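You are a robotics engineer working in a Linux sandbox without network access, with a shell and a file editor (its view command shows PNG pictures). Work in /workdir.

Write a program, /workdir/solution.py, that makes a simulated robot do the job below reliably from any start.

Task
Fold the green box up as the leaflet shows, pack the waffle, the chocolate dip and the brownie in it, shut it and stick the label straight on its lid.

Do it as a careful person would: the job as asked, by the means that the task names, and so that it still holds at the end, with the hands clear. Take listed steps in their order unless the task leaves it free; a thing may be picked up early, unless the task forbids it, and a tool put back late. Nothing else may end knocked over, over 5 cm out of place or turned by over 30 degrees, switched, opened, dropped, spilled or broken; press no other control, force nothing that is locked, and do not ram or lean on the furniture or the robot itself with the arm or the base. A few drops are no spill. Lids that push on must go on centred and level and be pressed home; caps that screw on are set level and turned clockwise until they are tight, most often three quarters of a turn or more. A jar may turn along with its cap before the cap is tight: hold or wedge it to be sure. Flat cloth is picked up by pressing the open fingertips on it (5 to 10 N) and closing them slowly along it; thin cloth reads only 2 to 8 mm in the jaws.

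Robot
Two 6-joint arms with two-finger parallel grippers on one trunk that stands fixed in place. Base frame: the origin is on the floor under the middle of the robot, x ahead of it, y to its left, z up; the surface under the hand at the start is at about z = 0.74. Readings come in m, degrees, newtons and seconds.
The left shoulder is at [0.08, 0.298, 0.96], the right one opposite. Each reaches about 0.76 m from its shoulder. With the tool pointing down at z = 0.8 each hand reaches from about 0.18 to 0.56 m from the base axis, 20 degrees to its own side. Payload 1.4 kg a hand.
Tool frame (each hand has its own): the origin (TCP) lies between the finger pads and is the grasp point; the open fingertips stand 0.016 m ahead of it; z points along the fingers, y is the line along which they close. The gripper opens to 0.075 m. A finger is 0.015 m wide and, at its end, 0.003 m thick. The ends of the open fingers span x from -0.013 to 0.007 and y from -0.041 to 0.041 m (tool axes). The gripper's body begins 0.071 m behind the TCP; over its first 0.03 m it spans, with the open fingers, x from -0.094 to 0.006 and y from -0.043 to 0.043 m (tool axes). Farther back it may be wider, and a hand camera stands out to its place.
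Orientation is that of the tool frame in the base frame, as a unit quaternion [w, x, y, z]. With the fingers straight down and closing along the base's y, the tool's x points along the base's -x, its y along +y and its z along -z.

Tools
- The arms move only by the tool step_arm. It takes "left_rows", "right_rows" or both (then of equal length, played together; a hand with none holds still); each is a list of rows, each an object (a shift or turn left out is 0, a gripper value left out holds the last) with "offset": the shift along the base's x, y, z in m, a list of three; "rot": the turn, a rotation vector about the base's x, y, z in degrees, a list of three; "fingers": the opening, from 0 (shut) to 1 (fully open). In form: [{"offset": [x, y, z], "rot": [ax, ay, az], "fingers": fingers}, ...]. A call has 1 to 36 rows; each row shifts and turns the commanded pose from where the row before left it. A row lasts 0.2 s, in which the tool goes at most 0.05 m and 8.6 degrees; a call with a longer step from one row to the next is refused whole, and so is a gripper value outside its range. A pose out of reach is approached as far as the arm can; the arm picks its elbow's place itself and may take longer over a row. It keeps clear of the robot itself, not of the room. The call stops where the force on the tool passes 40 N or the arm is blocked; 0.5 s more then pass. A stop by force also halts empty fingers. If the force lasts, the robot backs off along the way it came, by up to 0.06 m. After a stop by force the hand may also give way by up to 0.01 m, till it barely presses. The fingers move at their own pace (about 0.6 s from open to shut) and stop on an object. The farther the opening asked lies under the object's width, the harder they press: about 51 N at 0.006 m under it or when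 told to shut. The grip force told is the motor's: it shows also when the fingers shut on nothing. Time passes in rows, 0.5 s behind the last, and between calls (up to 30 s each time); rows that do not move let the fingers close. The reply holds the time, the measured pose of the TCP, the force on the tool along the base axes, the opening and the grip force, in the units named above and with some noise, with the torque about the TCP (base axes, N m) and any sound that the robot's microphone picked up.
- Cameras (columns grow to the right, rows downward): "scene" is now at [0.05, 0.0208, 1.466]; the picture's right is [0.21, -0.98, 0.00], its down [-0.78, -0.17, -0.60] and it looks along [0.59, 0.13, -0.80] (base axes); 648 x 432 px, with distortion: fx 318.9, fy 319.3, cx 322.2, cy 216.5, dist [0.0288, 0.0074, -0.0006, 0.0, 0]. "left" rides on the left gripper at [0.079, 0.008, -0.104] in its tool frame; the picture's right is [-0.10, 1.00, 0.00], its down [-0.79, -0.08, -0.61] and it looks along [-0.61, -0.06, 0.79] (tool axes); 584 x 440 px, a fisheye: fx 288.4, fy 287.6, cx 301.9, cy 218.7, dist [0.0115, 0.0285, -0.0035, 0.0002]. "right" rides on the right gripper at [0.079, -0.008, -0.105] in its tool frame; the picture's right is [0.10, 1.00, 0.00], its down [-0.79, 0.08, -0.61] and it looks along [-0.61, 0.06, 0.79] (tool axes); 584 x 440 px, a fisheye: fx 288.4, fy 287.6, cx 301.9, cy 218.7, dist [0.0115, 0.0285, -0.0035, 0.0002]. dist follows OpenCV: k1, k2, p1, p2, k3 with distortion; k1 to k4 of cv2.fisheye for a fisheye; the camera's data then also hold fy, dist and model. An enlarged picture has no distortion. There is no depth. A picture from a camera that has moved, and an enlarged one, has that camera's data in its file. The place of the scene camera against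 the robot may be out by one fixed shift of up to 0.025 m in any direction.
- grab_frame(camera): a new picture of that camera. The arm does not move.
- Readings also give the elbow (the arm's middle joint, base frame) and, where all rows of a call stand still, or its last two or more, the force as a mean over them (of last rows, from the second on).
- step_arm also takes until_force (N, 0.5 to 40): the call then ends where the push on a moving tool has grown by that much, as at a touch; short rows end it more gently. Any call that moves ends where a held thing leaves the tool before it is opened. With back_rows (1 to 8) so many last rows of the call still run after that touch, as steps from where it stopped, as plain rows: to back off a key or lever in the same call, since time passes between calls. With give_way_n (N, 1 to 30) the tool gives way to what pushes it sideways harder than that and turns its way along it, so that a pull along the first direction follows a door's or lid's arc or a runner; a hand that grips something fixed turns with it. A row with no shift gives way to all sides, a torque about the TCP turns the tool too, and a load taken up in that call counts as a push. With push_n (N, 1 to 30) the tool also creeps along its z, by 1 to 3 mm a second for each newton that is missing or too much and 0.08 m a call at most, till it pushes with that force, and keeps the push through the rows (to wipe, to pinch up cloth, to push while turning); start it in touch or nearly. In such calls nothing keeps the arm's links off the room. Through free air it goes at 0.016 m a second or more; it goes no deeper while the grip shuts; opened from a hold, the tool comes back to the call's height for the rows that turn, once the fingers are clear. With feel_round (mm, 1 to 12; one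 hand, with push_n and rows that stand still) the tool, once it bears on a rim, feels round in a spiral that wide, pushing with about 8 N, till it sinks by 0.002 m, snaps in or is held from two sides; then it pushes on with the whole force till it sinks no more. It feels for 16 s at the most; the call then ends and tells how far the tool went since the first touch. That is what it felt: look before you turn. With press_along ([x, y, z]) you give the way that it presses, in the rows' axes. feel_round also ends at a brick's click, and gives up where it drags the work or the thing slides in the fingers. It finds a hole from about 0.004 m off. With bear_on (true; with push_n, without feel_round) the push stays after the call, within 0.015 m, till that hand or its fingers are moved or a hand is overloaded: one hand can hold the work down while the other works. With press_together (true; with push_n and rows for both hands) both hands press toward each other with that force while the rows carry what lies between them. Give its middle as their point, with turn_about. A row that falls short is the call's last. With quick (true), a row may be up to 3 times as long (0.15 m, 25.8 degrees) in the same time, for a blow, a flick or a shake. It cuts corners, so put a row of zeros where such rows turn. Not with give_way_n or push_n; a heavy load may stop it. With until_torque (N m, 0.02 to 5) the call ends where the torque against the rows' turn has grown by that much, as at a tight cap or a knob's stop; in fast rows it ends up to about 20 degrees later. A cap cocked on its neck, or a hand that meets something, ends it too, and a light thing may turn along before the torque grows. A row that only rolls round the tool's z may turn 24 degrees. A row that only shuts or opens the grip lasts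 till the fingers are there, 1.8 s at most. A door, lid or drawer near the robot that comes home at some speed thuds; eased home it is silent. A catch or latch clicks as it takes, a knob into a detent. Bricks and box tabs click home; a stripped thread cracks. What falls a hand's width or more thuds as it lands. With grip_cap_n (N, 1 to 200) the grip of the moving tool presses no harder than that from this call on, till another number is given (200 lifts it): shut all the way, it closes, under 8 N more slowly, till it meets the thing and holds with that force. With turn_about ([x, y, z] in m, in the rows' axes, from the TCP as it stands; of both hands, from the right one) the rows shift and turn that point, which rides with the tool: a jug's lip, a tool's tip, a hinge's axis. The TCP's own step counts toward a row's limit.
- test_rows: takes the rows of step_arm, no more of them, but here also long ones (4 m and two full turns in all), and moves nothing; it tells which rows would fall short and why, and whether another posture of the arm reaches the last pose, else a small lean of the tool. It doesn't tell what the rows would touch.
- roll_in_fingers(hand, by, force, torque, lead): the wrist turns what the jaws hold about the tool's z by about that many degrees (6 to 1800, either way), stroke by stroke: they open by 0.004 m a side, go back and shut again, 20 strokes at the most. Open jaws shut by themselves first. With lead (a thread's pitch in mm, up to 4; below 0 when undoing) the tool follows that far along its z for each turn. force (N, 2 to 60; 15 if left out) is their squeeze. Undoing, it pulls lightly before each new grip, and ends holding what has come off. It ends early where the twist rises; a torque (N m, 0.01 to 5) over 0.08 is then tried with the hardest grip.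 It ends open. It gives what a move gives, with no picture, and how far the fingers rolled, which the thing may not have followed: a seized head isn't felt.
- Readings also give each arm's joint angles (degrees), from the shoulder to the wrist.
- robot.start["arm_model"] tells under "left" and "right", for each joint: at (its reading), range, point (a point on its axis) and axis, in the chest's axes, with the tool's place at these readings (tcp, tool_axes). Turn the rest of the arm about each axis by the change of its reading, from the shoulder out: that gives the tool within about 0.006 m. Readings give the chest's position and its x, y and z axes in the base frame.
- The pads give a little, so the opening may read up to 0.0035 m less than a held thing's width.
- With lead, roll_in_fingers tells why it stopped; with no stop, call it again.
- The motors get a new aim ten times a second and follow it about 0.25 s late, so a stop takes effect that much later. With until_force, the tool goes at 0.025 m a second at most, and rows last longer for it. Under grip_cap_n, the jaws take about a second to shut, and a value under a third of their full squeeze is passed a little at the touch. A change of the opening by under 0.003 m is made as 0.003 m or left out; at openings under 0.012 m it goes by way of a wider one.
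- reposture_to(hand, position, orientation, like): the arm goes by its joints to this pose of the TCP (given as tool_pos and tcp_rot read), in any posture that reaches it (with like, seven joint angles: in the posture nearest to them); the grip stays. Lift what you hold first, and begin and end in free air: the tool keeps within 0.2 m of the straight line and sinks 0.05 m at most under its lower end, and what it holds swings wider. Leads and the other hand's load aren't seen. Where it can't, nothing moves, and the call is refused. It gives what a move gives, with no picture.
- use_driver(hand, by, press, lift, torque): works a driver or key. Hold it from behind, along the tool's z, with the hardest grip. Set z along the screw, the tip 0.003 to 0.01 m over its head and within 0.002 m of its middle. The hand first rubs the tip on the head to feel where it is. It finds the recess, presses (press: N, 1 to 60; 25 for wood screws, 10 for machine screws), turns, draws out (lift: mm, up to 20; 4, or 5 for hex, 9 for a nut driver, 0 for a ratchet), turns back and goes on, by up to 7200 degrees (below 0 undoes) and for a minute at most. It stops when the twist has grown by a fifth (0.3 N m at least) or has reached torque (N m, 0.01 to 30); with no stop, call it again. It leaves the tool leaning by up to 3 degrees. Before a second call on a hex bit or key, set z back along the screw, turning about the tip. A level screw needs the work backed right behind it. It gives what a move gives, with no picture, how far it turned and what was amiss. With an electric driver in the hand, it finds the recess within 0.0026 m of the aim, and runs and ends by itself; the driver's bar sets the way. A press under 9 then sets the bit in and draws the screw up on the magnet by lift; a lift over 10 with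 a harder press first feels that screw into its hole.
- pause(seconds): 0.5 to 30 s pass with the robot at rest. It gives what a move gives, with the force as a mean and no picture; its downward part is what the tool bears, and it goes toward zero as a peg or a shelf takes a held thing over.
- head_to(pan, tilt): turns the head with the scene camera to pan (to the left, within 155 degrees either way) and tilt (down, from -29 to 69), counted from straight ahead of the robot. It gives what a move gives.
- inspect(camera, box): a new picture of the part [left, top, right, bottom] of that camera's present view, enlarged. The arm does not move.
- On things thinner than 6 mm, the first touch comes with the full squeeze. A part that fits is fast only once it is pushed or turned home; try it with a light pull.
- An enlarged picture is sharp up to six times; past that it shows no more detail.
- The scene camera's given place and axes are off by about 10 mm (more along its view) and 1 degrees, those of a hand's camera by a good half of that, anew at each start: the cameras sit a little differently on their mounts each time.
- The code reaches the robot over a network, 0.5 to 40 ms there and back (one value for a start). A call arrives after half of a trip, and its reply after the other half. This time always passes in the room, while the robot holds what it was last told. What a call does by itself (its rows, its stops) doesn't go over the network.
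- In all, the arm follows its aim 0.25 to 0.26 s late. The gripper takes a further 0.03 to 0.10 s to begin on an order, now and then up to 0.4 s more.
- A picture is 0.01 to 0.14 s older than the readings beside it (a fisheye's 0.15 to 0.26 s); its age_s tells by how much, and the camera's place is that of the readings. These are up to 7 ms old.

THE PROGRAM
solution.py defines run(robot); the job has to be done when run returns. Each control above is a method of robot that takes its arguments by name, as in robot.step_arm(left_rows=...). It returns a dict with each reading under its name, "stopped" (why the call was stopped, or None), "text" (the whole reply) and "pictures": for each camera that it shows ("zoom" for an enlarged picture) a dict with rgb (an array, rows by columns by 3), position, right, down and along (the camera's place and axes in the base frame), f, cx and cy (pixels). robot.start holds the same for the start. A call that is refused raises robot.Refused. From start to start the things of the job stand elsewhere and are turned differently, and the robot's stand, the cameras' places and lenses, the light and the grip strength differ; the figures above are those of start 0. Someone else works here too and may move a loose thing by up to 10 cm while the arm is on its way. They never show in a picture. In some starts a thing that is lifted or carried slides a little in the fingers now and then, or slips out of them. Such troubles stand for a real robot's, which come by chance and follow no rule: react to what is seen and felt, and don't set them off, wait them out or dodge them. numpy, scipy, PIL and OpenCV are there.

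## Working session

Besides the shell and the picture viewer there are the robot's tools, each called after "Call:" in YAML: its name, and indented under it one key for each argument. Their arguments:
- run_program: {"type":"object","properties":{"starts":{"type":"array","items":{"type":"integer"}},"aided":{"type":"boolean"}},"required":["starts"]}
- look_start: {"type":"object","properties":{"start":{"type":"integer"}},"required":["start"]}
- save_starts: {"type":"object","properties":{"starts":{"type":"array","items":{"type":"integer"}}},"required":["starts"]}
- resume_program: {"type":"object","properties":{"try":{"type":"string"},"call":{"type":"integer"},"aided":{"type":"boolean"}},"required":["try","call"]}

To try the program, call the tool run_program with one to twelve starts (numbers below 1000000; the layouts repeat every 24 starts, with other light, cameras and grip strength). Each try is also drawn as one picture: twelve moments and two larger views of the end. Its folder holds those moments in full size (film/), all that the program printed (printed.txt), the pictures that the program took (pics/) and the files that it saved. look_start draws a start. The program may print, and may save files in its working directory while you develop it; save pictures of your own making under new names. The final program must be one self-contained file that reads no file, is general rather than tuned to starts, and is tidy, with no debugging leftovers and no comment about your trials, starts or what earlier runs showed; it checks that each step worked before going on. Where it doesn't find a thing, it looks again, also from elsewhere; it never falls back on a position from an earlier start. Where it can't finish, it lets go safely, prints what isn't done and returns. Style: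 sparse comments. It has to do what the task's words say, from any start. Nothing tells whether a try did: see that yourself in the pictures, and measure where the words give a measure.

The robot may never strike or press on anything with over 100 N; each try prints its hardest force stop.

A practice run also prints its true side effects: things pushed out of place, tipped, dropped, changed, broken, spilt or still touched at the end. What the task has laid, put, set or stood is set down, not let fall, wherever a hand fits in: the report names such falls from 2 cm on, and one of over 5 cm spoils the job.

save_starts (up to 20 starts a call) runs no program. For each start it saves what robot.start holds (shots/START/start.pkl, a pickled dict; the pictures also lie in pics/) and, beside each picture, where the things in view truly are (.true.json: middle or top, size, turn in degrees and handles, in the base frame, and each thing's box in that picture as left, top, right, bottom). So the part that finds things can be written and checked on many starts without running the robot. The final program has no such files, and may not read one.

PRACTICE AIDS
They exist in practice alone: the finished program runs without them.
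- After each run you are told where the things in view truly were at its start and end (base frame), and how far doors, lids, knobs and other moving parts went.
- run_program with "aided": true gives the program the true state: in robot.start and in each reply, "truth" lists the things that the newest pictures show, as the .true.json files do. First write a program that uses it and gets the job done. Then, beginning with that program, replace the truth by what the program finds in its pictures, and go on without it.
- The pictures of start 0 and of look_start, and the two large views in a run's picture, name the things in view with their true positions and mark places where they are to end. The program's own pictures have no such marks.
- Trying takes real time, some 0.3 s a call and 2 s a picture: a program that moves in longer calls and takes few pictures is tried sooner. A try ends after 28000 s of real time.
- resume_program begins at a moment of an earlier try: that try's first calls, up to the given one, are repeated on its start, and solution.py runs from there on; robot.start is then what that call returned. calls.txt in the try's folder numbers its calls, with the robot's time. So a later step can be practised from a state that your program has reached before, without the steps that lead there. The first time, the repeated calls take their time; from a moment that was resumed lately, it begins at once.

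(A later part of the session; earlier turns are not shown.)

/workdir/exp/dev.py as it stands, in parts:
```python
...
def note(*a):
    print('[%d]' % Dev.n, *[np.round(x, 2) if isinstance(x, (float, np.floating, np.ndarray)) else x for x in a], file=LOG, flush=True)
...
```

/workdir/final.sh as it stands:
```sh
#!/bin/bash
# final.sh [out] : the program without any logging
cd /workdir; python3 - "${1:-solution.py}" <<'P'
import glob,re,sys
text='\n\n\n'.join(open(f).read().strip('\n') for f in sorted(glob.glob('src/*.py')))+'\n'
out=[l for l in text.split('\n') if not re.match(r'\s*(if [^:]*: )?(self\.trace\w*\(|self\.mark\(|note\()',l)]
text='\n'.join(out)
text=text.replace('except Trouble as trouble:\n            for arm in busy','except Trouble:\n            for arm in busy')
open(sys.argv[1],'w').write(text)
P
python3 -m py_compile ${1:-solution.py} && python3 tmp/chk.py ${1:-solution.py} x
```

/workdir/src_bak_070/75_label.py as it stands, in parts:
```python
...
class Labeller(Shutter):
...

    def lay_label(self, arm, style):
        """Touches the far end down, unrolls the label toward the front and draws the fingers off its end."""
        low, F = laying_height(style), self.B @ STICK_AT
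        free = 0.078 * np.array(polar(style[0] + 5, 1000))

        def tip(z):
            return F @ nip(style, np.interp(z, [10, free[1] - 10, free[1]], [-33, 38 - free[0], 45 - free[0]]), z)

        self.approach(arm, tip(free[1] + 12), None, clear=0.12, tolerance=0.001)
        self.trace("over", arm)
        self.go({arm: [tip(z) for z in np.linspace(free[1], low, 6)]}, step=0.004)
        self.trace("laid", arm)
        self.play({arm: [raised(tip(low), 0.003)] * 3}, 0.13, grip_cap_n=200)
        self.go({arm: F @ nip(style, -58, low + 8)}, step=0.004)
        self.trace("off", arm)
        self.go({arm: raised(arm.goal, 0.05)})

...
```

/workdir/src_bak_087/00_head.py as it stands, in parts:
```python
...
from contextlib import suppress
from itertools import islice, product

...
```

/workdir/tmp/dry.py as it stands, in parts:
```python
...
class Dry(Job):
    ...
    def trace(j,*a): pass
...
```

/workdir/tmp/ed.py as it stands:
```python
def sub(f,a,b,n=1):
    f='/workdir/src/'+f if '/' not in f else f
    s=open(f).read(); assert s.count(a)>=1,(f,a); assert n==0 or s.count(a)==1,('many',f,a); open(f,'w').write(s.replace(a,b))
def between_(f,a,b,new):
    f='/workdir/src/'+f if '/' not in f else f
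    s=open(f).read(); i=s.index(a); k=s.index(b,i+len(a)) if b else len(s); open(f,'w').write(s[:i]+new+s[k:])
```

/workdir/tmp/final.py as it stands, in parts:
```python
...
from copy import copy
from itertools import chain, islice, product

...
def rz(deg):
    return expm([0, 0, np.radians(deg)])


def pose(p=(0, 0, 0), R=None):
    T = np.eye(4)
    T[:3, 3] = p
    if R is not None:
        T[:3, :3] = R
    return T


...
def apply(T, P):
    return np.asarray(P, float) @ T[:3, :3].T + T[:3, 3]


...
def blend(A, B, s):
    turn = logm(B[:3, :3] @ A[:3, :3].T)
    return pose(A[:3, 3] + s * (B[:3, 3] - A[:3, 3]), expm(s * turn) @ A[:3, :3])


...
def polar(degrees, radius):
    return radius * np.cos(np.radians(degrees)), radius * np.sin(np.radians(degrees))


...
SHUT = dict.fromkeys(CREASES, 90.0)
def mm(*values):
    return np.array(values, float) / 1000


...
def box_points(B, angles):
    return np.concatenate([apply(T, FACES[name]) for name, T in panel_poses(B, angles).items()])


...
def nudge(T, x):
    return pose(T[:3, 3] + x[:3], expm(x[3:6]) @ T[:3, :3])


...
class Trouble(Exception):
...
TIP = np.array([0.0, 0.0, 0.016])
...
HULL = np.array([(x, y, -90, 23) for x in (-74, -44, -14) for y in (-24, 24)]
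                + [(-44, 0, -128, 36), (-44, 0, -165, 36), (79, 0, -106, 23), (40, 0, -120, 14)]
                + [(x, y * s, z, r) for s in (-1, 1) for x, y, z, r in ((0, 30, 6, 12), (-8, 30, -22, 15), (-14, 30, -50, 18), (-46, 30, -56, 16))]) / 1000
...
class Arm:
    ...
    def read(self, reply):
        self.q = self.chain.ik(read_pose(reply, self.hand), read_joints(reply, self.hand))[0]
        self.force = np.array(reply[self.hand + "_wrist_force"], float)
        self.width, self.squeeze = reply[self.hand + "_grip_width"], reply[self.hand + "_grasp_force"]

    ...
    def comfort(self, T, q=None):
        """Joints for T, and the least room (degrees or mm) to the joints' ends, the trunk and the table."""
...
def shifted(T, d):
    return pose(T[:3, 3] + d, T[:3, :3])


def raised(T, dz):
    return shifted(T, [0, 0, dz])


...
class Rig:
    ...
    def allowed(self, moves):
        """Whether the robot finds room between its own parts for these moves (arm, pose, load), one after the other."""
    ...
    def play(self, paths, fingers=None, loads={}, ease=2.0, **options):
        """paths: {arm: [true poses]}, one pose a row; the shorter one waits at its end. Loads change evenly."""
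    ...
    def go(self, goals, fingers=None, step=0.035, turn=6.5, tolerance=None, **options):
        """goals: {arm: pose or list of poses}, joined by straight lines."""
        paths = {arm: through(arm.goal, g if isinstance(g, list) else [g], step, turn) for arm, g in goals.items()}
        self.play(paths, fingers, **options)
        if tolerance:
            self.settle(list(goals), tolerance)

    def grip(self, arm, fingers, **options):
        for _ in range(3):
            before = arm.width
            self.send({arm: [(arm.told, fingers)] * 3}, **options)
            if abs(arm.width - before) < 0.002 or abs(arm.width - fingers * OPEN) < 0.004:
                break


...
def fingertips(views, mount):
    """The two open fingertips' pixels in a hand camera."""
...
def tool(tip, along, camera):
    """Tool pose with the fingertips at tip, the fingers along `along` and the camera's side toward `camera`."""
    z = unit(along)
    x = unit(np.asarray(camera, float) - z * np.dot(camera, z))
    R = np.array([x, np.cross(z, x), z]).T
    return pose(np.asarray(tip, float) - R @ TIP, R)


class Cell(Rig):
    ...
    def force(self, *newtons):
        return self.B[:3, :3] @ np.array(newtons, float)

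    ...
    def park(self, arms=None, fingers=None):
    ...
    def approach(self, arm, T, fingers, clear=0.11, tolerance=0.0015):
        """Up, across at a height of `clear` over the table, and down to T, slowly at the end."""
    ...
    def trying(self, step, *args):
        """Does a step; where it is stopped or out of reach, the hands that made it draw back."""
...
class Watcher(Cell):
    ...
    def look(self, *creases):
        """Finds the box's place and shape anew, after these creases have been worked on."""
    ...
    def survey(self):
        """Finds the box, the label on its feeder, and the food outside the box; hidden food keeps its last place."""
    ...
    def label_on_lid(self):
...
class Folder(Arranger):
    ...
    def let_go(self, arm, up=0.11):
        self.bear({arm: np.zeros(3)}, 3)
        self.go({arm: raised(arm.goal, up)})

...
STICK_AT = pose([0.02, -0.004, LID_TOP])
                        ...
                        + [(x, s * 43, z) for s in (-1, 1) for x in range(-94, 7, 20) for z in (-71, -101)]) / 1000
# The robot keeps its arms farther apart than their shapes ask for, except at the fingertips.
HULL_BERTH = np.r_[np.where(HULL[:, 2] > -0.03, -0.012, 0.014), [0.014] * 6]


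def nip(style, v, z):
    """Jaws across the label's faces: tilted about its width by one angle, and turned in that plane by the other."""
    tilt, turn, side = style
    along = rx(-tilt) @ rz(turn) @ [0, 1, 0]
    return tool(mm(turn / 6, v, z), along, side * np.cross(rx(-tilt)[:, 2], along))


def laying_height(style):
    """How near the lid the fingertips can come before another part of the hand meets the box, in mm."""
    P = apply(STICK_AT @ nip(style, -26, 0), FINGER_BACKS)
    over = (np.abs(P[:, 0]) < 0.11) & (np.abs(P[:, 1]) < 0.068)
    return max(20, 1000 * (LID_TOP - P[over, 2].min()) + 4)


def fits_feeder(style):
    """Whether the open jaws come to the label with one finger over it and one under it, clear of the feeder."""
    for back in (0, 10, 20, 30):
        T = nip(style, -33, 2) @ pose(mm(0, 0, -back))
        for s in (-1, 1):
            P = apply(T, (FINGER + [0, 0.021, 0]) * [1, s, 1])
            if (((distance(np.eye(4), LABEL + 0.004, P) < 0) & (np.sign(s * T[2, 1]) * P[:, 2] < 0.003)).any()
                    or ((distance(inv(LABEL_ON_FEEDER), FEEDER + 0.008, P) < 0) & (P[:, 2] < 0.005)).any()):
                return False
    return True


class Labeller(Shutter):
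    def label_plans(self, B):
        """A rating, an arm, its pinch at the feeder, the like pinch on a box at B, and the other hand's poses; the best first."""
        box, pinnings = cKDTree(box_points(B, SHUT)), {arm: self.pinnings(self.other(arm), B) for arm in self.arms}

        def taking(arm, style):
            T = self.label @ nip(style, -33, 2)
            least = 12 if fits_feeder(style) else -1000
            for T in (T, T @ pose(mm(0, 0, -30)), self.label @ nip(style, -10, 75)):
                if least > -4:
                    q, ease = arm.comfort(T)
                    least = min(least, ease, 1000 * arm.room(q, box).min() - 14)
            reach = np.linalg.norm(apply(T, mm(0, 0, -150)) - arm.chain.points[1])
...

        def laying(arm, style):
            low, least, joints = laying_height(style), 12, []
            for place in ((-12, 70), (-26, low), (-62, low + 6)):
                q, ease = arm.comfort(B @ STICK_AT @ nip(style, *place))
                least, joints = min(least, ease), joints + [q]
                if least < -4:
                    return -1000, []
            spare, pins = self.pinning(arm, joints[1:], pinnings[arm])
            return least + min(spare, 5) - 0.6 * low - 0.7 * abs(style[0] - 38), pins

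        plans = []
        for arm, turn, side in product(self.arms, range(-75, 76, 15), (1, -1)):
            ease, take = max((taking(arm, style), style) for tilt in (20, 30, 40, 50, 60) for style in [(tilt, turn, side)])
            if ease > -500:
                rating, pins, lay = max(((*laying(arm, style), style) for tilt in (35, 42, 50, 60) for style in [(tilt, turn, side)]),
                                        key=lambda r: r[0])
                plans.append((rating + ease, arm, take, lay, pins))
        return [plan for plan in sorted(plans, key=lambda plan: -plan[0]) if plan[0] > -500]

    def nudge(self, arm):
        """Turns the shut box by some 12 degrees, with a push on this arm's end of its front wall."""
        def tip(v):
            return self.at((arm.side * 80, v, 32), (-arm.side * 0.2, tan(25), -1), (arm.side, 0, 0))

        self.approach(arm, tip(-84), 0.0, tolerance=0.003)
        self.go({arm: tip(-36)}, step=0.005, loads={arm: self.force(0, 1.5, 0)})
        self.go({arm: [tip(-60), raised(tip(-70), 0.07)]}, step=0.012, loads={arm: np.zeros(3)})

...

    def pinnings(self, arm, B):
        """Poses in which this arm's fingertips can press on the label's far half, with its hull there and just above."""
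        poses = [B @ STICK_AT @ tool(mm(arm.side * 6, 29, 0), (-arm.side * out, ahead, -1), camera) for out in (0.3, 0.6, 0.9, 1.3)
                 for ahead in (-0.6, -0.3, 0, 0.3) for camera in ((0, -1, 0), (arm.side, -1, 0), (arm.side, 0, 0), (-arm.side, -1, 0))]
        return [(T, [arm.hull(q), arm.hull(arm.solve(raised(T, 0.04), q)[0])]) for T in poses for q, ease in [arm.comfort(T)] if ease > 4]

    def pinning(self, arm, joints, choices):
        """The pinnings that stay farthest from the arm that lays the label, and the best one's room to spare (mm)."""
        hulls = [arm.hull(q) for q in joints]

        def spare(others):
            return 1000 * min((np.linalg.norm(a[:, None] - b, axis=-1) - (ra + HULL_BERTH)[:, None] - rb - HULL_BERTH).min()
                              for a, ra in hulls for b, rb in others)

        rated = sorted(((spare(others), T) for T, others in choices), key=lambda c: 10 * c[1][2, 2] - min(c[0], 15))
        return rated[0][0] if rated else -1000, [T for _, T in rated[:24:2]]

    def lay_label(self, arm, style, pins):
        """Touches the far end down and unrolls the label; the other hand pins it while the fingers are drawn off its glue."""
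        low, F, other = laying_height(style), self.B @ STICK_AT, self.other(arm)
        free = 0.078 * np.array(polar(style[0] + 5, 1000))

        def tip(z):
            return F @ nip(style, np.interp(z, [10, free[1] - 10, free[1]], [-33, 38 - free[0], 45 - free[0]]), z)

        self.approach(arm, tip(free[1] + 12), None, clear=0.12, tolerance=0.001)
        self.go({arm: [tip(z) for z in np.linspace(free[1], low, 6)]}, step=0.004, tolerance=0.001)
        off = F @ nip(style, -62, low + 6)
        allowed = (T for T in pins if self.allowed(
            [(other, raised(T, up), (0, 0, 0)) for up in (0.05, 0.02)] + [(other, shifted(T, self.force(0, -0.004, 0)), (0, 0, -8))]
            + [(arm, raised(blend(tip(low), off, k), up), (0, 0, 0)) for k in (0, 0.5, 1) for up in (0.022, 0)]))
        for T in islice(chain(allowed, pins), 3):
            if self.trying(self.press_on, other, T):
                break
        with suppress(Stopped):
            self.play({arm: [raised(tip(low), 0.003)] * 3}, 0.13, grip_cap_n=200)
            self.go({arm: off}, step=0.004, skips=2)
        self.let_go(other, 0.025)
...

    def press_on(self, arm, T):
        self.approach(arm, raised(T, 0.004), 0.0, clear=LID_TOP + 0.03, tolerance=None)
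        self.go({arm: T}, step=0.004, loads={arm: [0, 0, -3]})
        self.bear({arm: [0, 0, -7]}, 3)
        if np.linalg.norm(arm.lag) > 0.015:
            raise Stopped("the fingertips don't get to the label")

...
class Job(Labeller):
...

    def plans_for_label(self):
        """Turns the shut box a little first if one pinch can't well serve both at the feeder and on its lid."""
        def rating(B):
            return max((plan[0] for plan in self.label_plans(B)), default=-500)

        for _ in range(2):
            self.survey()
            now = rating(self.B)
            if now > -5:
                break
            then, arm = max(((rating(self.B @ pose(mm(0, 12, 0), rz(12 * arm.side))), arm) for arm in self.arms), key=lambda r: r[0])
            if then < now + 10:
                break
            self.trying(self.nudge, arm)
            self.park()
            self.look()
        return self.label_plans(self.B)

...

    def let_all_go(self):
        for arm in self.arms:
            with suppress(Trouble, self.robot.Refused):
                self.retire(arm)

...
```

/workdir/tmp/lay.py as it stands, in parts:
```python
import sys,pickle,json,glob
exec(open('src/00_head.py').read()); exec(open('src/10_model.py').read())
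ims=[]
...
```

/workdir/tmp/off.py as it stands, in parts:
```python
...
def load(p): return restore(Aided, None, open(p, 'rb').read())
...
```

```bash
cd /workdir && cat tmp/ed.py && cat > tmp/e1.py <<'P'
exec(open('/workdir/tmp/ed.py').read())
f='75_label'
sub(f,'''# The robot keeps its arms farther apart than their shapes ask for, except at the fingertips.
HULL_BERTH = np.r_[np.where(HULL[:, 2] > -0.03, -0.012, 0.014), [0.014] * 6]
''','')
sub(f,'''def fits_feeder(style):''','''def unrolling(B, style):
    """The pinch over a box at B: well above it, from where the label's far end touches down to the lowest, and drawn off."""
    low, (ahead, up) = laying_height(style), polar(style[0] + 5, 78)
    places = [(np.interp(z, [10, up - 10, up], [-33, 38 - ahead, 45 - ahead]), z) for z in (up + 12, *np.linspace(up, low, 6))]
    return [B @ STICK_AT @ nip(style, v, z) for v, z in places + [(-62, low + 6)]]


def fits_feeder(style):''')
sub(f,'''        """A rating, an arm, its pinch at the feeder, the like pinch on a box at B, and the other hand's poses; the best first."""
        box, pinnings = cKDTree(box_points(B, SHUT)), {arm: self.pinnings(self.other(arm), B) for arm in self.arms}
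''','''        """Each is a rating, an arm, its pinch at the feeder and the like pinch on a box at B."""
        box = cKDTree(box_points(B, SHUT))
''')
between_(f,'''        def laying(arm, style):''','''    def nudge(self, arm):''','''        def laying(arm, style):
            low, least = laying_height(style), 12
            for place in ((-12, 70), (-26, low), (-62, low + 6)):
                if least > -4:
                    least = min(least, arm.comfort(B @ STICK_AT @ nip(style, *place))[1])
            return least + 5 - 0.6 * low - 0.7 * abs(style[0] - 38) if least > -4 else -1000

        for arm, turn, side in product(self.arms, range(-75, 76, 15), (1, -1)):
            ease, take = max((taking(arm, style), style) for tilt in (20, 30, 40, 50, 60) for style in [(tilt, turn, side)])
            if ease > -500:
                for lay in ((tilt, turn, side) for tilt in (35, 42, 50, 60)):
                    yield ease + laying(arm, lay), arm, take, lay

    def best_plan(self, B, tried):
        """Plans count for less where they have failed before, or leave the other hand little room to pin the label."""
        plans = [(rating - sum(3 + 4 * (t == take) for a, t in tried if a is arm), arm, take, lay)
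                 for rating, arm, take, lay in self.label_plans(B)]
        best, pins = (-500, None, None, None), {arm: self.pinnings(self.other(arm), B)[::3] for arm in self.arms}
        for rating, arm, take, lay in sorted(plans, key=lambda plan: -plan[0])[:20]:
            if rating > best[0] + 1:
                room = [self.room_to_pin(arm, unrolling(B, lay), T) for T in pins[arm]]
                note("plan", rating, arm.hand, take, lay, sum(room), len(room))
                if any(room):
                    best = max(best, (rating - 25 * (1 - np.mean(room)) ** 2, arm, take, lay), key=lambda plan: plan[0])
        return best

''')
between_(f,'''    def pinnings(self, arm, B):''','''    def press_on(self, arm, T):''','''    def pinnings(self, arm, B):
        """Poses in which this arm's fingertips can press on the label's far half."""
        s = arm.side
        poses = [B @ STICK_AT @ tool(mm(s * 6, 29, 0), (-s * out, ahead, -1), camera) for ahead in (0, -0.3, 0.3)
                 for out in (0.6, 0.9, 1.3) for camera in ((s, 0, 0), (s, -1, 0), (0, -1, 0), (-s, -1, 0))]
        return [T for T in poses if arm.comfort(T)[1] > 4]

    def room_to_pin(self, arm, poses, T):
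        over, *_, laid, off = poses
        other, free = self.other(arm), (0, 0, 0)
        return self.allowed([(arm, over, free), (arm, laid, free), (other, shifted(T, [0, -0.12 * other.side, 0.06]), free),
                             (other, raised(T, 0.05), free), (other, raised(T, 0.02), free), (other, shifted(T, [-0.004, 0, 0]), (0, 0, -8))]
                            + [(arm, raised(blend(laid, off, k), up), free) for k in (0, 0.5, 1) for up in (0.022, 0)])

    def lay_label(self, arm, style):
        """Touches the far end down and unrolls the label; the other hand pins it while the fingers are drawn off its glue."""
        other = self.other(arm)
        over, *down, laid, off = poses = unrolling(self.B, style)
        pins = list(islice((T for T in self.pinnings(other, self.B) if self.room_to_pin(arm, poses, T)), 0, 12, 1 + self.attempt))[:3]
        self.grip(arm, 0.0, grip_cap_n=20)
        self.approach(arm, over, None, clear=0.12, tolerance=0.001)
        self.trace("over", arm)
        self.go({arm: down + [laid]}, step=0.004, tolerance=0.001)
        self.trace("laid", arm)
        if not any(self.trying(self.press_on, other, T) for T in pins):
            return self.go({arm: down[::-1] + [over]}, step=0.006)
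        self.trace("pinned", other)
        with suppress(Stopped):
            self.play({arm: [raised(laid, 0.003)] * 3}, 0.13, grip_cap_n=200)
            self.go({arm: off}, step=0.004, skips=2)
        self.trace("off", arm)
        self.let_go(other, 0.025)
        self.go({other: shifted(other.goal, self.force(other.side * 0.08, 0, 0.02))})
        if np.linalg.norm(apply(arm.T, TIP) - apply(off, TIP)) > 0.015:
            self.go({arm: off}, 0.13, step=0.004)

''')
f='80_main'
between_(f,'''    def plans_for_label(self):''','''    def let_all_go(self):''','''    def plan_for_label(self, tried):
        """Turns the shut box a little first if one pinch can't well serve both at the feeder and on its lid."""
        for turns in range(3):
            self.survey()
            plan = self.best_plan(self.B, tried)
            if plan[0] > -7 or turns == 2:
                break
            then, arm = max(((self.best_plan(self.B @ pose(mm(0, 12, 0), rz(12 * arm.side)), tried)[0], arm) for arm in self.arms),
                            key=lambda choice: choice[0])
            if then < plan[0] + 10:
                break
            self.trying(self.nudge, arm)
            self.park()
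        if plan[1] is None:
            raise Trouble("the label is out of reach")
        return plan[1:]

    def take_label(self):
        tried = []
        for self.attempt in range(6):
            arm, take, lay = self.plan_for_label(tried)
            tried.append((arm, take))
            note("label plan", arm.hand, take, lay)
            if self.trying(self.peel_label, arm, take):
                return arm, lay
            self.park()
        raise Trouble("the label can't be taken off its feeder")

    def stick_label(self):
        """A label that doesn't show on the lid has stayed on the fingers, and is laid again."""
        self.park()
        held = None
        for tries in range(4):
            if self.label_on_lid():
                self.trying(self.rub_label, self.right)
                return self.park()
            if tries < 3:
                held = held or self.take_label()
                self.trying(self.lay_label, *held, tries)
                self.park()
                self.look()
        raise Trouble("the label is not on the lid")

''')
sub('75_label','def lay_label(self, arm, style):','def lay_label(self, arm, style, tries):')
sub('75_label','''        pins = list(islice((T for T in self.pinnings(other, self.B) if self.room_to_pin(arm, poses, T)), 0, 12, 1 + self.attempt))[:3]
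''','''        pins = [*islice((T for T in self.pinnings(other, self.B) if self.room_to_pin(arm, poses, T)), 3 + 3 * tries)][-3:]
''')
sub('00_head','from itertools import chain, islice, product','from itertools import islice, product')
P
python3 tmp/e1.py && grep -n "chain(" src/*.py; ./final.sh tmp/final.py; sed -n 1,60p src/36_things.py
```

```text
def sub(f,a,b,n=1):
    f='/workdir/src/'+f if '/' not in f else f
    s=open(f).read(); assert s.count(a)>=1,(f,a); assert n==0 or s.count(a)==1,('many',f,a); open(f,'w').write(s.replace(a,b))
def between_(f,a,b,new):
    f='/workdir/src/'+f if '/' not in f else f
    s=open(f).read(); i=s.index(a); k=s.index(b,i+len(a)) if b else len(s); open(f,'w').write(s[:i]+new+s[k:])
unused ['face_samples', 'run'] ['about', 'arc', 'beside', 'difference', 'drawn', 'find', 'jaws', 'laying', 'leaning', 'outside', 'pinch', 'press', 'push', 'rating', 'rect', 'residuals', 'spare', 'step', 'taking', 'tip', 'touch', 'under', 'unpack']
# ---------------------------------------------------------------- seeing the other things
# A thing's frame lies on the table under its middle, with x along its length.
# The label's frame lies in its middle, with y from the free end toward the feeder.

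FOOD = {"waffle": mm(120, 56, 18), "chocolate dip": mm(52, 52, 17), "brownie": mm(65, 45, 16)}
FEEDER = mm(120, 118, 75)
LABEL = mm(60, 90, 0)
LABEL_ON_FEEDER = pose(mm(0, -38, 75))
LID_TOP = 0.068


def patch(size, step=0.012):
    return grid(*(np.linspace(-a / 2, a / 2, int(a / step) + 2) for a in size[:2]))


def distance(F, size, P):
    """How far these points lie outside a thing's footprint."""
    Q = np.abs(apply(inv(F), P)[..., :2]) - size[:2] / 2
    return beyond(Q[..., 0], Q[..., 1])


def oblong(x0, x1, y0, y1):
    return mm((x0, y0, 0), (x1, y0, 0), (x1, y1, 0), (x0, y1, 0))


class Mark:
    """Flat patches of one colour, by which a thing is known. The colour goes down its sides from `top` to `foot`."""

    def __init__(self, patches, top, foot, turns):
        self.patches, self.top, self.foot, self.turns = patches, top, foot, turns
        sides = [(a, b, int(np.linalg.norm(b - a) / 0.003)) for P in patches for a, b in zip(P, np.roll(P, -1, 0))]
        self.rim = np.concatenate([np.linspace(a, b, 2 * n + 1)[1::2] for a, b, n in sides])
        self.out = np.concatenate([[np.cross(unit(b - a), (0, 0, 1))] * n for a, b, n in sides])

    def fit(self, view, layer, F, hidden=None):
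        """The step in the layer across the outline at its best place near F, and that place."""
        facing = np.sum((apply(inv(F), view.T[:3, 3]) - self.rim) * self.out, 1) > 0
        rim = self.rim + np.outer(np.where(facing & (np.sum(self.rim * self.out, 1) > 0), self.foot, self.top), (0, 0, 1))
        # A hand's camera is near enough to tell the distance by the thing's size.
        near = view.model == "fisheye"
        away = unit(F[:3, 3] - view.T[:3, 3]) * near

        def place(x):
            return shifted(slid(F, x[:3] * [1, 1, 20]), x[3] * away)

        def step(x, reach):
            pixels = view.project(apply(place(x), rim + np.multiply.outer(np.linspace(-reach, reach, 6), self.out)))
            values = view.sample(layer, pixels)
            shown = view.within(pixels).all(0) & (hidden is None or (view.sample(hidden, pixels) == 0).all(0))
            return x ** 2 @ [50, 50, 400, 200] - (values[:3] - values[3:]).mean(0) @ shown / max(shown.sum(), len(rim) / 2)

        shifts = np.arange(-0.018, 0.02, 0.006) if near else [0]
        x = min(np.array(list(product(shifts, shifts, [0.0], [0.0]))), key=lambda x: step(x, 0.012))
        for reach in (0.008, 0.004, 0.002):
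            best = minimize(step, x, reach, "Nelder-Mead", options={"initial_simplex": x + reach * np.eye(5, 4), "xatol": 1e-4, "fatol": 1})
            x = best.x
        return -best.fun, place(x)


MARKS = {Traceback (most recent call last):
  File "/workdir/tmp/e1.py", line 3, in <module>
    sub(f,'''# The robot keeps its arms farther apart than their shapes ask for, except at the fingertips.
    ~~~^^^^^^^^^^^^^^^^^^^^^^^^^^^^^^^^^^^^^^^^^^^^^^^^^^^^^^^^^^^^^^^^^^^^^^^^^^^^^^^^^^^^^^^^^^^^^^^^^^^
    HULL_BERTH = np.r_[np.where(HULL[:, 2] > -0.03, -0.012, 0.014), [0.014] * 6]
    ^^^^^^^^^^^^^^^^^^^^^^^^^^^^^^^^^^^^^^^^^^^^^^^^^^^^^^^^^^^^^^^^^^^^^^^^^^^^
    ''','')
    ^^^^^^^
  File "<string>", line 3, in sub
FileNotFoundError: [Errno 2] No such file or directory: '/workdir/src/75_label'
```

```bash
cd /workdir && sed -i "s/'75_label'/'75_label.py'/g; s/'80_main'/'80_main.py'/g; /00_head/d" tmp/e1.py && python3 tmp/e1.py && python3 - <<'P'
exec(open('/workdir/tmp/ed.py').read())
sub('75_label.py','''        pins = [*islice((T for T in self.pinnings(other, self.B) if self.room_to_pin(arm, poses, T)), 3 + 3 * tries)][-3:]
''','''        choices = self.pinnings(other, self.B)
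        pins = [*islice((T for T in choices if self.room_to_pin(arm, poses, T)), 3 + 3 * tries)][-3:] or choices[tries::4][:3]
''')
sub('00_head.py','from itertools import chain, islice, product','from itertools import islice, product')
P
grep -n "[^.]chain(" src/*.py; ./final.sh tmp/final.py; sed -n 60,114p src/36_things.py; cat src/56_food.py
```

```text
unused ['face_samples', 'run'] ['about', 'arc', 'beside', 'difference', 'drawn', 'find', 'jaws', 'laying', 'leaning', 'outside', 'pinch', 'press', 'push', 'rect', 'residuals', 'step', 'taking', 'tip', 'touch', 'under', 'unpack']
MARKS = {
    "waffle": Mark([oblong(-58.5, -32.3, -26, 26), oblong(32.3, 58.5, -26, 26)], 0.017, 0.0025, range(0, 180, 10)),
    "chocolate dip": Mark([mm(*[(*polar(a, 26), 0) for a in range(0, 360, 15)])], 0.017, 0.014, [0]),
    "brownie": Mark([oblong(-30.6, 30.6, -20.7, 20.7)], 0.016, 0.0115, range(0, 180, 15)),
    "label": Mark([oblong(-30, 30, -45, 45)], 0, 0, range(0, 180, 8)),
}


def between(layer, low, high):
    return np.clip((layer - low) / (high - low), 0, 1)


def food_layer(view, name):
    hue = between(view.yellowness, 0.14, 0.26) if name == "waffle" else between(view.yellowness, 0.35, 0.25)
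    return between(view.warmth, 0.04, 0.16) * hue


def find_food(view, where):
    """The places of the foods that show; the two brown ones are told apart by their outlines."""
    def free(P):
        return np.all([where(P)] + [distance(F, FOOD[name], P) > 0.015 for name, F in food.items()], 0)

    def find(name):
        mark = MARKS[name]
        return (*find_shape(view, food_layer(view, name), TABLE + mark.top, mark.patches, mark.turns, free), name)

    food = {}
    for names in (["waffle"], *[["chocolate dip", "brownie"]] * 2):
        match, F, name = max((find(name) for name in names if name not in food), key=lambda f: f[0])
        if match > 0.42:
            food[name] = MARKS[name].fit(view, food_layer(view, name), F)[1]
    return food


def paper_layer(view, P):
    """Brightness, with print wiped out that is as fine as the label's near the point P."""
    fine = 0.005 * view.f[0] / np.linalg.norm(P - view.T[:3, 3])
    return np.log(cv2.morphologyEx(view.light, cv2.MORPH_CLOSE, square(2 * int(fine / 2) + 3)) + 10)


def find_label(view, where):
    """The label's place on its feeder, whose dark top goes round its far half; None if it isn't there."""
    dark = between(paper_layer(view, [0.45, 0, TABLE]) - np.log(view.grey + 10), -0.15, -0.45)
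    top = [oblong(-55, -32, 0, 90), oblong(32, 55, 0, 90), oblong(-32, 32, 48, 90)]
    match, F = find_shape(view, dark, TABLE + FEEDER[2], top, range(0, 360, 6), where, [oblong(-29, 29, -44, 44)])
    return MARKS["label"].fit(view, paper_layer(view, F[:3, 3]), raised(F, FEEDER[2]))[1] if match > 0.65 else None


def table_edge(view, axis, places, across):
    """Where a straight edge first shows on the table's plane, going along this axis."""
    P = grid(places, across).reshape(len(places), len(across), 3)[..., [axis, 1 - axis, 2]]
    pixels = view.project(P + [0, 0, TABLE])
    steps = [np.abs(np.gradient(view.sample(layer, pixels), axis=0)) for layer in (np.log(view.light + 10), 3 * view.yellowness)]
    step = np.median(sum(steps) * view.within(pixels), 1)
    return places[np.argmax(step > 0.45 * step.max())] if step.max() > 0.025 else places[-1]
# ---------------------------------------------------------------- food

GENTLE = 3.5


def grasp(turn, lean, along=0):
    """The hand in a thing's frame: jaws across its width at turn 0, leaning toward the camera's side."""
    low = 3 + 7 * abs(np.sin(np.radians(lean)))
    return pose(R=rz(turn)) @ tool(mm(along + (9 - low) * tan(lean), 0, low), (tan(lean), 0, -1), (-1, 0, 0))


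def span(name, G):
    return FOOD[name][int(abs(G[1, 1]) > 0.7)]


class Packer(Slider):
    def can_take(self, name, F, G):
        """Whether the left hand can go to this grasp, clear of the box and with its open fingers clear of the other food."""
        fingers = apply(F @ G, grid((-0.02, 0, 0.008), (-0.043, -0.035, 0.035, 0.043)) + TIP)
        if any(distance(P, FOOD[other], fingers).min() < 0.003 for other, P in self.food.items() if other != name):
            return False
        q, ease = self.left.comfort(self.as_reached(name, F) @ G)
        return ease > 2 and min(self.left.room(q, box).min() for box in (self.obstacles(), self.open_box)) > 0.004

    def packing(self, name, F):
        """A grasp for this food at F, and the hand's pose in the box frame that sets it down; None if there is none.

        The hand has to lean toward the box's front, so that its wrist stays off the upright lid."""
        if name == "waffle":
            tilted = pose(mm(-10, 27, 0)) @ hinge(mm(0, -28, 0), (1, 0, 0), np.radians(18))
            choices = [(grasp(turn, lean), tilted @ grasp(0, lean)) for lean in (12, 20, 4) for turn in (0, 180)]
        elif name == "brownie":
            choices = [(grasp(turn, lean), pose(mm(-36, -16, 0), rz(90)) @ grasp(0, lean)) for lean in (17, 21) for turn in (90, 270)]
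        else:
            tilted = pose(mm(44, -19, 0)) @ hinge(mm(-22, 0, 0), (0, -1, 0), np.radians(7)) @ pose(R=rz(90))
            ahead = np.degrees(np.arctan2(F[1, 3] - 0.3, F[0, 3] - 0.06)) - yaw_of(F)
            choices = [(grasp(ahead + turn, lean), tilted @ grasp(0, lean)) for lean in (17, 21) for turn in (0, -30, 30, -60, 60, -90, 90)]
        return next(((G, T) for G, T in choices if self.can_take(name, F, G)), None)

    def grasps(self, name):
        """Any grasps that serve to move this food on the table, the best first."""
        turns = range(0, 360, 20) if name == "chocolate dip" else (0, 180, 90, 270) if name == "brownie" else (0, 180)
        leans = (0, 14, -14, 28, -28, 38, -38, 46)
        for along in (0, -20, 20, -40, 40) if name == "waffle" else (0,):
            yield from (G for lean in leans for turn in turns for G in [grasp(turn, lean, along)] if self.can_take(name, self.food[name], G))

    def free_places(self, name, taken):
        """Places on the table for this food that are clear of the points `taken`, the nearest first."""
        now, size = self.food[name], FOOD[name]
        others = [apply(F, patch(FOOD[other] + 0.02)) for other, F in self.food.items() if other != name]
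        taken = np.concatenate([taken] + others)
        places = [pose([x, y, TABLE], rz(yaw_of(now) + turn)) for turn in range(-90, 91, 30)
                  for x in np.arange(self.table_front + 0.04, 0.6, 0.02) for y in np.arange(0.15, 0.56, 0.02)]
        for F in sorted(places, key=lambda F: gap(F, now) @ np.array([1, 0.001]) + 0.5 * abs(F[0, 3] - 0.42)):
            x, y, _ = apply(F, patch(size, 1)).T
            if x.min() > self.table_front + 0.015 and y.max() < self.table_left - 0.025 and distance(F, size, taken).min() > 0.016:
                yield F

    def has_food(self):
        return self.left.width > 0.025

    def take_up(self, name, G):
        """Looks again from just above, then grips; False if the food isn't in the jaws."""
        arm = self.left
        self.approach(arm, raised(self.as_reached(name, self.food[name]) @ G, 0.04), 1.0, tolerance=None)
        F = self.look_closely(name)
        if F is None or arm.comfort(F @ G)[1] < -4:
            return False
        T = F @ G
        self.go({arm: raised(T, 0.026)}, tolerance=0.002)
        self.go({arm: [raised(T, 0.004)]}, step=0.005, tolerance=0.0015)
        if arm.lag[2] < -0.005:
            return False
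        self.go({arm: [raised(T, -0.005)] * 2}, step=0.003)
        T = raised(T, np.clip(0.003 - 0.005 - arm.lag[2], -0.002, 0.006))
        self.go({arm: T}, step=0.003, tolerance=0.0025)
        self.grip(arm, 0.0, grip_cap_n=GENTLE)
        self.trace("gripped " + name, arm)
        if self.has_food() and arm.width < span(name, G) + 0.006:
            arm.cargo = apply(inv(G), patch(FOOD[name] - 0.016, 0.02) + mm(0, 0, 9))
            self.go({arm: raised(arm.goal, 0.03)}, step=0.01)
            return True
        self.grip(arm, 1.0)
        return False

    def carry(self, path, clear):
        """Carries the food over to the first of these poses of the hand, and slowly through the others."""
        arm = self.left
        self.play({arm: self.transit(arm, lifted(arm.goal, clear), lifted(path[0], clear))})
        self.settle([arm], 0.002)
        for T in path:
            if not self.has_food() or np.linalg.norm(arm.lag) > 0.015:
                raise Stopped("the food has slipped out or met something")
            self.go({arm: T}, step=0.012 if T is path[0] else 0.005, tolerance=0.002)

    def set_down(self, name, G, path, clear, opening):
        """Lets the food go at the end of this path; if it can't get there, where it was taken from."""
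        arm = self.left
        try:
            self.carry(path, clear)
        except Trouble:
            if self.has_food():
                T = self.as_reached(name, self.food[name]) @ G
                self.carry([raised(T, 0.02), T], clear)
            raise
        finally:
            arm.cargo = arm.cargo[:0]
        self.trace("set down", arm)
        self.grip(arm, min(1.0, (arm.width + opening) / OPEN))

    def move_aside(self, name, taken):
        """Moves food to a free place, if possible one from which it can be packed."""
        grasps = list(islice(self.grasps(name), 6))
        if not grasps:
            return self.pull_in(name, taken)
        places = list(islice(((F, G) for F in self.free_places(name, taken) for G in islice((G for G in grasps if self.can_take(name, F, G)), 1)), 150))
        if not places:
            raise Trouble("there is no free place for the %s" % name)
        F, G = next((found for errors in ((0.018, -0.012), (0,)) for found in places
                     if all(self.packing(name, shifted(found[0], [dx, 0, 0])) for dx in errors)), places[0])
        if self.take_up(name, G):
            seen, found = self.misses[name]
            T = shifted(F @ G, (found - seen)[:3, 3] * max(0, 1 - gap(F, seen)[0] / 0.2))
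            self.set_down(name, G, [raised(T, 0.02), T], 0.04, OPEN)
            self.food[name] = F
        self.go({self.left: raised(self.left.goal, 0.05)}, step=0.012)

    def pull_in(self, name, taken):
        """Draws food that is too far off for a grasp toward the robot, with a fingertip lightly on its top."""
        arm, size = self.left, FOOD[name]
        shoulder = np.r_[arm.chain.points[0, :2], TABLE + size[2]]

        def touch(F):
            spots = apply(F, patch(np.maximum(size - [0.045, 0.036, 0], 0.002), 1) + [0, 0, size[2]])
            spot = min(spots, key=lambda p: np.linalg.norm(p - shoulder))
            out = unit(spot - shoulder)
            poses = [tool(spot, out * tan(lean) - [0, 0, 1], -out) @ pose(mm(-6, 0, 0)) for lean in range(20, 55, 2)]
            return next((T for T in poses if arm.comfort(T)[1] > 2), poses[-1]), spot

        T, spot = touch(self.as_reached(name, self.food[name]))
        way = np.array([0.5, max(spot[1], self.place[1, 3] + 0.27), spot[2]]) - spot
        lane = np.concatenate([apply(shifted(self.food[name], k * way), patch(size + 0.03)) for k in np.linspace(0, 1.2, 9)])
        for other, F in self.food.items():
            if other != name and distance(F, FOOD[other], lane).min() < 0 and next(self.grasps(other), None) is not None:
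                return self.move_aside(other, np.r_[taken, lane])
        self.approach(arm, raised(T, 0.03), 0.0, clear=0.06, tolerance=None)
        F = self.look_closely(name)
        if F is not None:
            T, _ = touch(F)
            self.go({arm: raised(T, 0.008)}, step=0.008, tolerance=0.002)
            self.go({arm: T}, step=0.003, loads={arm: [0, 0, -2]})
            self.trace("touch", arm)
            self.go({arm: shifted(T, 0.1 * way)}, step=0.006, loads={arm: 1.5 * unit(way) - [0, 0, 2]})
            self.go({arm: shifted(T, way)}, step=0.01)
            self.trace("pulled", arm)
        self.go({arm: raised(arm.T, 0.05)}, step=0.012, loads={arm: np.zeros(3)})

    def pack(self, name):
        """Lowers the food in front of its place, then pushes it back, which leaves room for the tuck flap."""
        arm = self.left
        G, T = self.packing(name, self.food[name])
        if not self.take_up(name, G):
            return
        T = self.B @ T
        if name == "waffle":
            self.set_down(name, G, [shifted(T, self.force(0, v, z) / 1000) for v, z in ((-20, 80), (-5, 22), (0, 0))], 0.095, 0.008)
            self.play({arm: [shifted(T, self.force(0, -0.002, 0.004))] * 2})
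            self.grip(arm, (FOOD[name][1] - 0.006) / OPEN, grip_cap_n=GENTLE)
            self.trace("pushed", arm)
            self.grip(arm, (FOOD[name][1] + 0.004) / OPEN)
        else:
            path = [shifted(T, self.force(0, v, z) / 1000) for v, z in ((-3, 75), (-11, 26), (-10, 4), (0, 1))]
            self.set_down(name, G, path, 0.095, span(name, G) + 0.008 - arm.width)
        self.packed.add(name)
        self.go({arm: [shifted(arm.goal, -0.02 * T[:3, 2]), raised(shifted(arm.goal, -0.04 * T[:3, 2]), 0.06)]}, step=0.012)
```

```bash
cd /workdir && python3 - <<'P'
import pickle,glob,re
for d in sorted(glob.glob('runs/089_start*')):
    log=open(d+'/log.txt').read()
    ck={m[0]:int(m[1]) for m in re.findall(r'CKPT (\w+) call (\d+)',log)}
    out={'left':[], 'right':[]}
    for f in sorted(glob.glob(d+'/v*.pkl'),key=lambda f:int(f.split('_')[-1][:3])):
        v=pickle.load(open(f,'rb'))
        if v['call']<ck['right']-3: continue
        for s in out:
            t=v['known'].get(s+' wall top')
            if t and t['now']>60 and (not out[s] or abs(out[s][-1][1]-t['now'])>1.4): out[s].append((t['call'],t['now']))
    print(d[-3:],{k[:6]:ck[k] for k in ('lock_sides','turn_for_packing','pack_food','fold_wings','shut_lid') if k in ck})
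    for s in out: print('    ',s,' '.join('%d:%.0f'%x for x in out[s]))
P
grep -n "def roll_side" -A62 src/60_fold.py
```

```text
110 {'lock_s': 391, 'turn_f': 409, 'pack_f': 517, 'fold_w': 597, 'shut_l': 681}
     left 391:83
     right 346:82
111 {'lock_s': 440, 'turn_f': 458, 'pack_f': 575, 'fold_w': 677, 'shut_l': 732}
     left 440:80 458:77 593:79
     right 397:89 709:88
117 {'lock_s': 381, 'turn_f': 396, 'pack_f': 557, 'fold_w': 656, 'shut_l': 702}
     left 381:80 396:78
     right 337:92 379:90 612:91
123 {'lock_s': 500, 'turn_f': 518, 'pack_f': 624, 'fold_w': 705, 'shut_l': 760}
     left 500:81
     right 455:88 737:86
126 {'lock_s': 376, 'turn_f': 396, 'pack_f': 502, 'fold_w': 614, 'shut_l': 664}
     left 376:80 396:74
     right 329:90
144 {'lock_s': 378, 'turn_f': 397, 'pack_f': 498, 'fold_w': 615, 'shut_l': 667}
     left 378:90 397:89
     right 337:90 645:88
145 {'lock_s': 407, 'turn_f': 424, 'pack_f': 534, 'fold_w': 619, 'shut_l': 668}
     left 407:90 424:87
     right 364:90 405:88
146 {'lock_s': 527, 'turn_f': 547, 'pack_f': 678, 'fold_w': 776, 'shut_l': 829}
     left 527:89 725:87
     right 484:90
148 {'lock_s': 468, 'turn_f': 487, 'pack_f': 603, 'fold_w': 704, 'shut_l': 753}
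     left 468:89 669:87
     right 421:89
149 {'lock_s': 372, 'turn_f': 391, 'pack_f': 496, 'fold_w': 578}
     left 372:90 391:84
     right 328:90
151 {'lock_s': 459, 'turn_f': 477, 'pack_f': 633, 'fold_w': 718, 'shut_l': 766}
     left 459:81 477:79
     right 414:82 691:83
160 {'lock_s': 453, 'turn_f': 470, 'pack_f': 633, 'fold_w': 735}
     left 453:90 470:88 692:89 697:87
     right 412:89 661:88 735:89
285:    def roll_side(self, arm):
286-        """One fingertip pushes the side up and over; the other keeps the outer wall upright while the flap goes in."""
287-        s, c, holder = arm.side, "LR"[arm.side > 0], self.other(arm)
288-        hold, self.clicks = holder.load * [0, 0, 1], 0
289-
290-        def tip(a, z, lean, width):
291-            return self.at((s * a, 18, z), (-s * tan(lean), tan(36), -1), finger=(-s, 0, 0), width=width / 1000)
292-
293-        def about(centre, radius, angle, lean, width):
294-            return (*np.add(centre, polar(angle, radius)), lean, width)
295-
296-        held = holder.chain.ik(holder.told, holder.aim)[0]
297-        least = next((lean for lean in range(-10, 0) if self.apart({arm: arm.comfort(tip(64, 16, lean, 50))[0], holder: held}) > 0.023), 0)
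298-        first, (a, z) = self.angles["outer" + c], self.side_edge(s)
299-        fresh = first + self.angles["top" + c] + self.angles["inner" + c] < 105
300-        if fresh:
301-            now = (a + 103.3 + 15, z - 20, 15, 14) if first < 62 else about((108, 0), 112, 75, 27, 54)
302-            stages = [([about((108, 0), 112, w, np.interp(w, [45, 80], [15, 30]), np.interp(w, [45, 90], [14, 62]))
303-                        for w in np.linspace(min(first + 8, 80), 90, 6)], 1.5, 0),
304-                      ([about((104, 68), 43, w, lean, 62) for w, lean in ((105, 34), (120, 40), (135, 45))], 3, 2)]
305-        else:
306-            x, z = polar(first, 68)
307-            now = (103.3 + max(a + 12, x - 30), max(z - 20, 12) + 49.5, 45, 70)
308-            stages = [([about(np.add((103.3, 0), polar(w, 52)), 70, 135, 45, 70) for w in np.linspace(first - 5, 84, 5)], 5, 0)]
309-        # Pressed near its root, the flap bends at the upper crease, which lets the tabs drop later.
310-        stages += [([(70, 87, 45, 48)], 8, 3), ([(76, 73, 38, 36)], 7, 8), ([(74, 63, 28, 34), (69, 50, 16, 37)], 6, 7),
311-                   ([(60, 34, 5, 45), (57, 24, max(-2, least), 49), (64, 16, least, 50)], 3, 3)]
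312-        note("least", least)
313-        self.approach(arm, tip(*now), now[3] / 1000 / OPEN, clear=0.16, tolerance=None)
314-        for points, inward, down in stages:
315-            rows, now = ramp([now] + points, (7, 7, 3, 4)), points[-1]
316-            push = self.force(-s * inward, 0, -down) * (1 if fresh else 0.4)
317-            self.play({arm: [tip(*row) for row in rows]}, [row[3] / 1000 / OPEN for row in rows],
318-                      {arm: push, holder: hold - push * [0.5, 0.5, 0]}, grip_cap_n=200)
319-            self.trace("roll", arm)
320-            if arm.lag[2] < -0.022 or np.linalg.norm(arm.lag) > 0.025:
321-                raise Stopped("the side doesn't roll in")
322-        self.bear({arm: [0, 0, -2], holder: hold}, 2)
323-        self.grip(arm, 0.0, grip_cap_n=35)
324-        self.trace("shut", arm)
325-        for _ in range(2):
326-            if 0.017 < arm.width < 0.036:
327-                # The tabs are caught on the floor: squeeze again, lower down.
328-                self.grip(arm, (arm.width + 0.008) / OPEN, grip_cap_n=200)
329-                self.go({arm: [tip(64, 10, least, 50)] * 3}, step=0.004, loads={arm: [0, 0, -9]})
330-                self.bear({arm: np.zeros(3)}, 2)
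331-                self.grip(arm, 0.0)
332-                self.trace("again", arm)
333-        if not 0.006 < arm.width < 0.026:
334-            raise Stopped("the side wall is not between the jaws")
335-        self.grip(arm, 0.0, grip_cap_n=10)
336-        self.go({arm: tip(75, 22, 0, 50)}, step=0.004, turn=3, loads={arm: np.zeros(3)})
337-        self.bear({arm: [0, 0, -13]})
338-        self.trace("down %s" % self.clicks, arm)
339-        self.press_ridge(arm)
340-
341-    def press_ridge(self, arm):
342-        """Leans the jaws along the double wall till the palm presses its ridge and the tabs go home."""
343-        def astride(z):
344-            return self.at((arm.side * 100, 30, z), (0, tan(45), -1))
345-
346-        self.grip(arm, 0.0, grip_cap_n=5)
347-        self.go({arm: astride(17)}, step=0.006, turn=3, loads={arm: np.zeros(3)})
```

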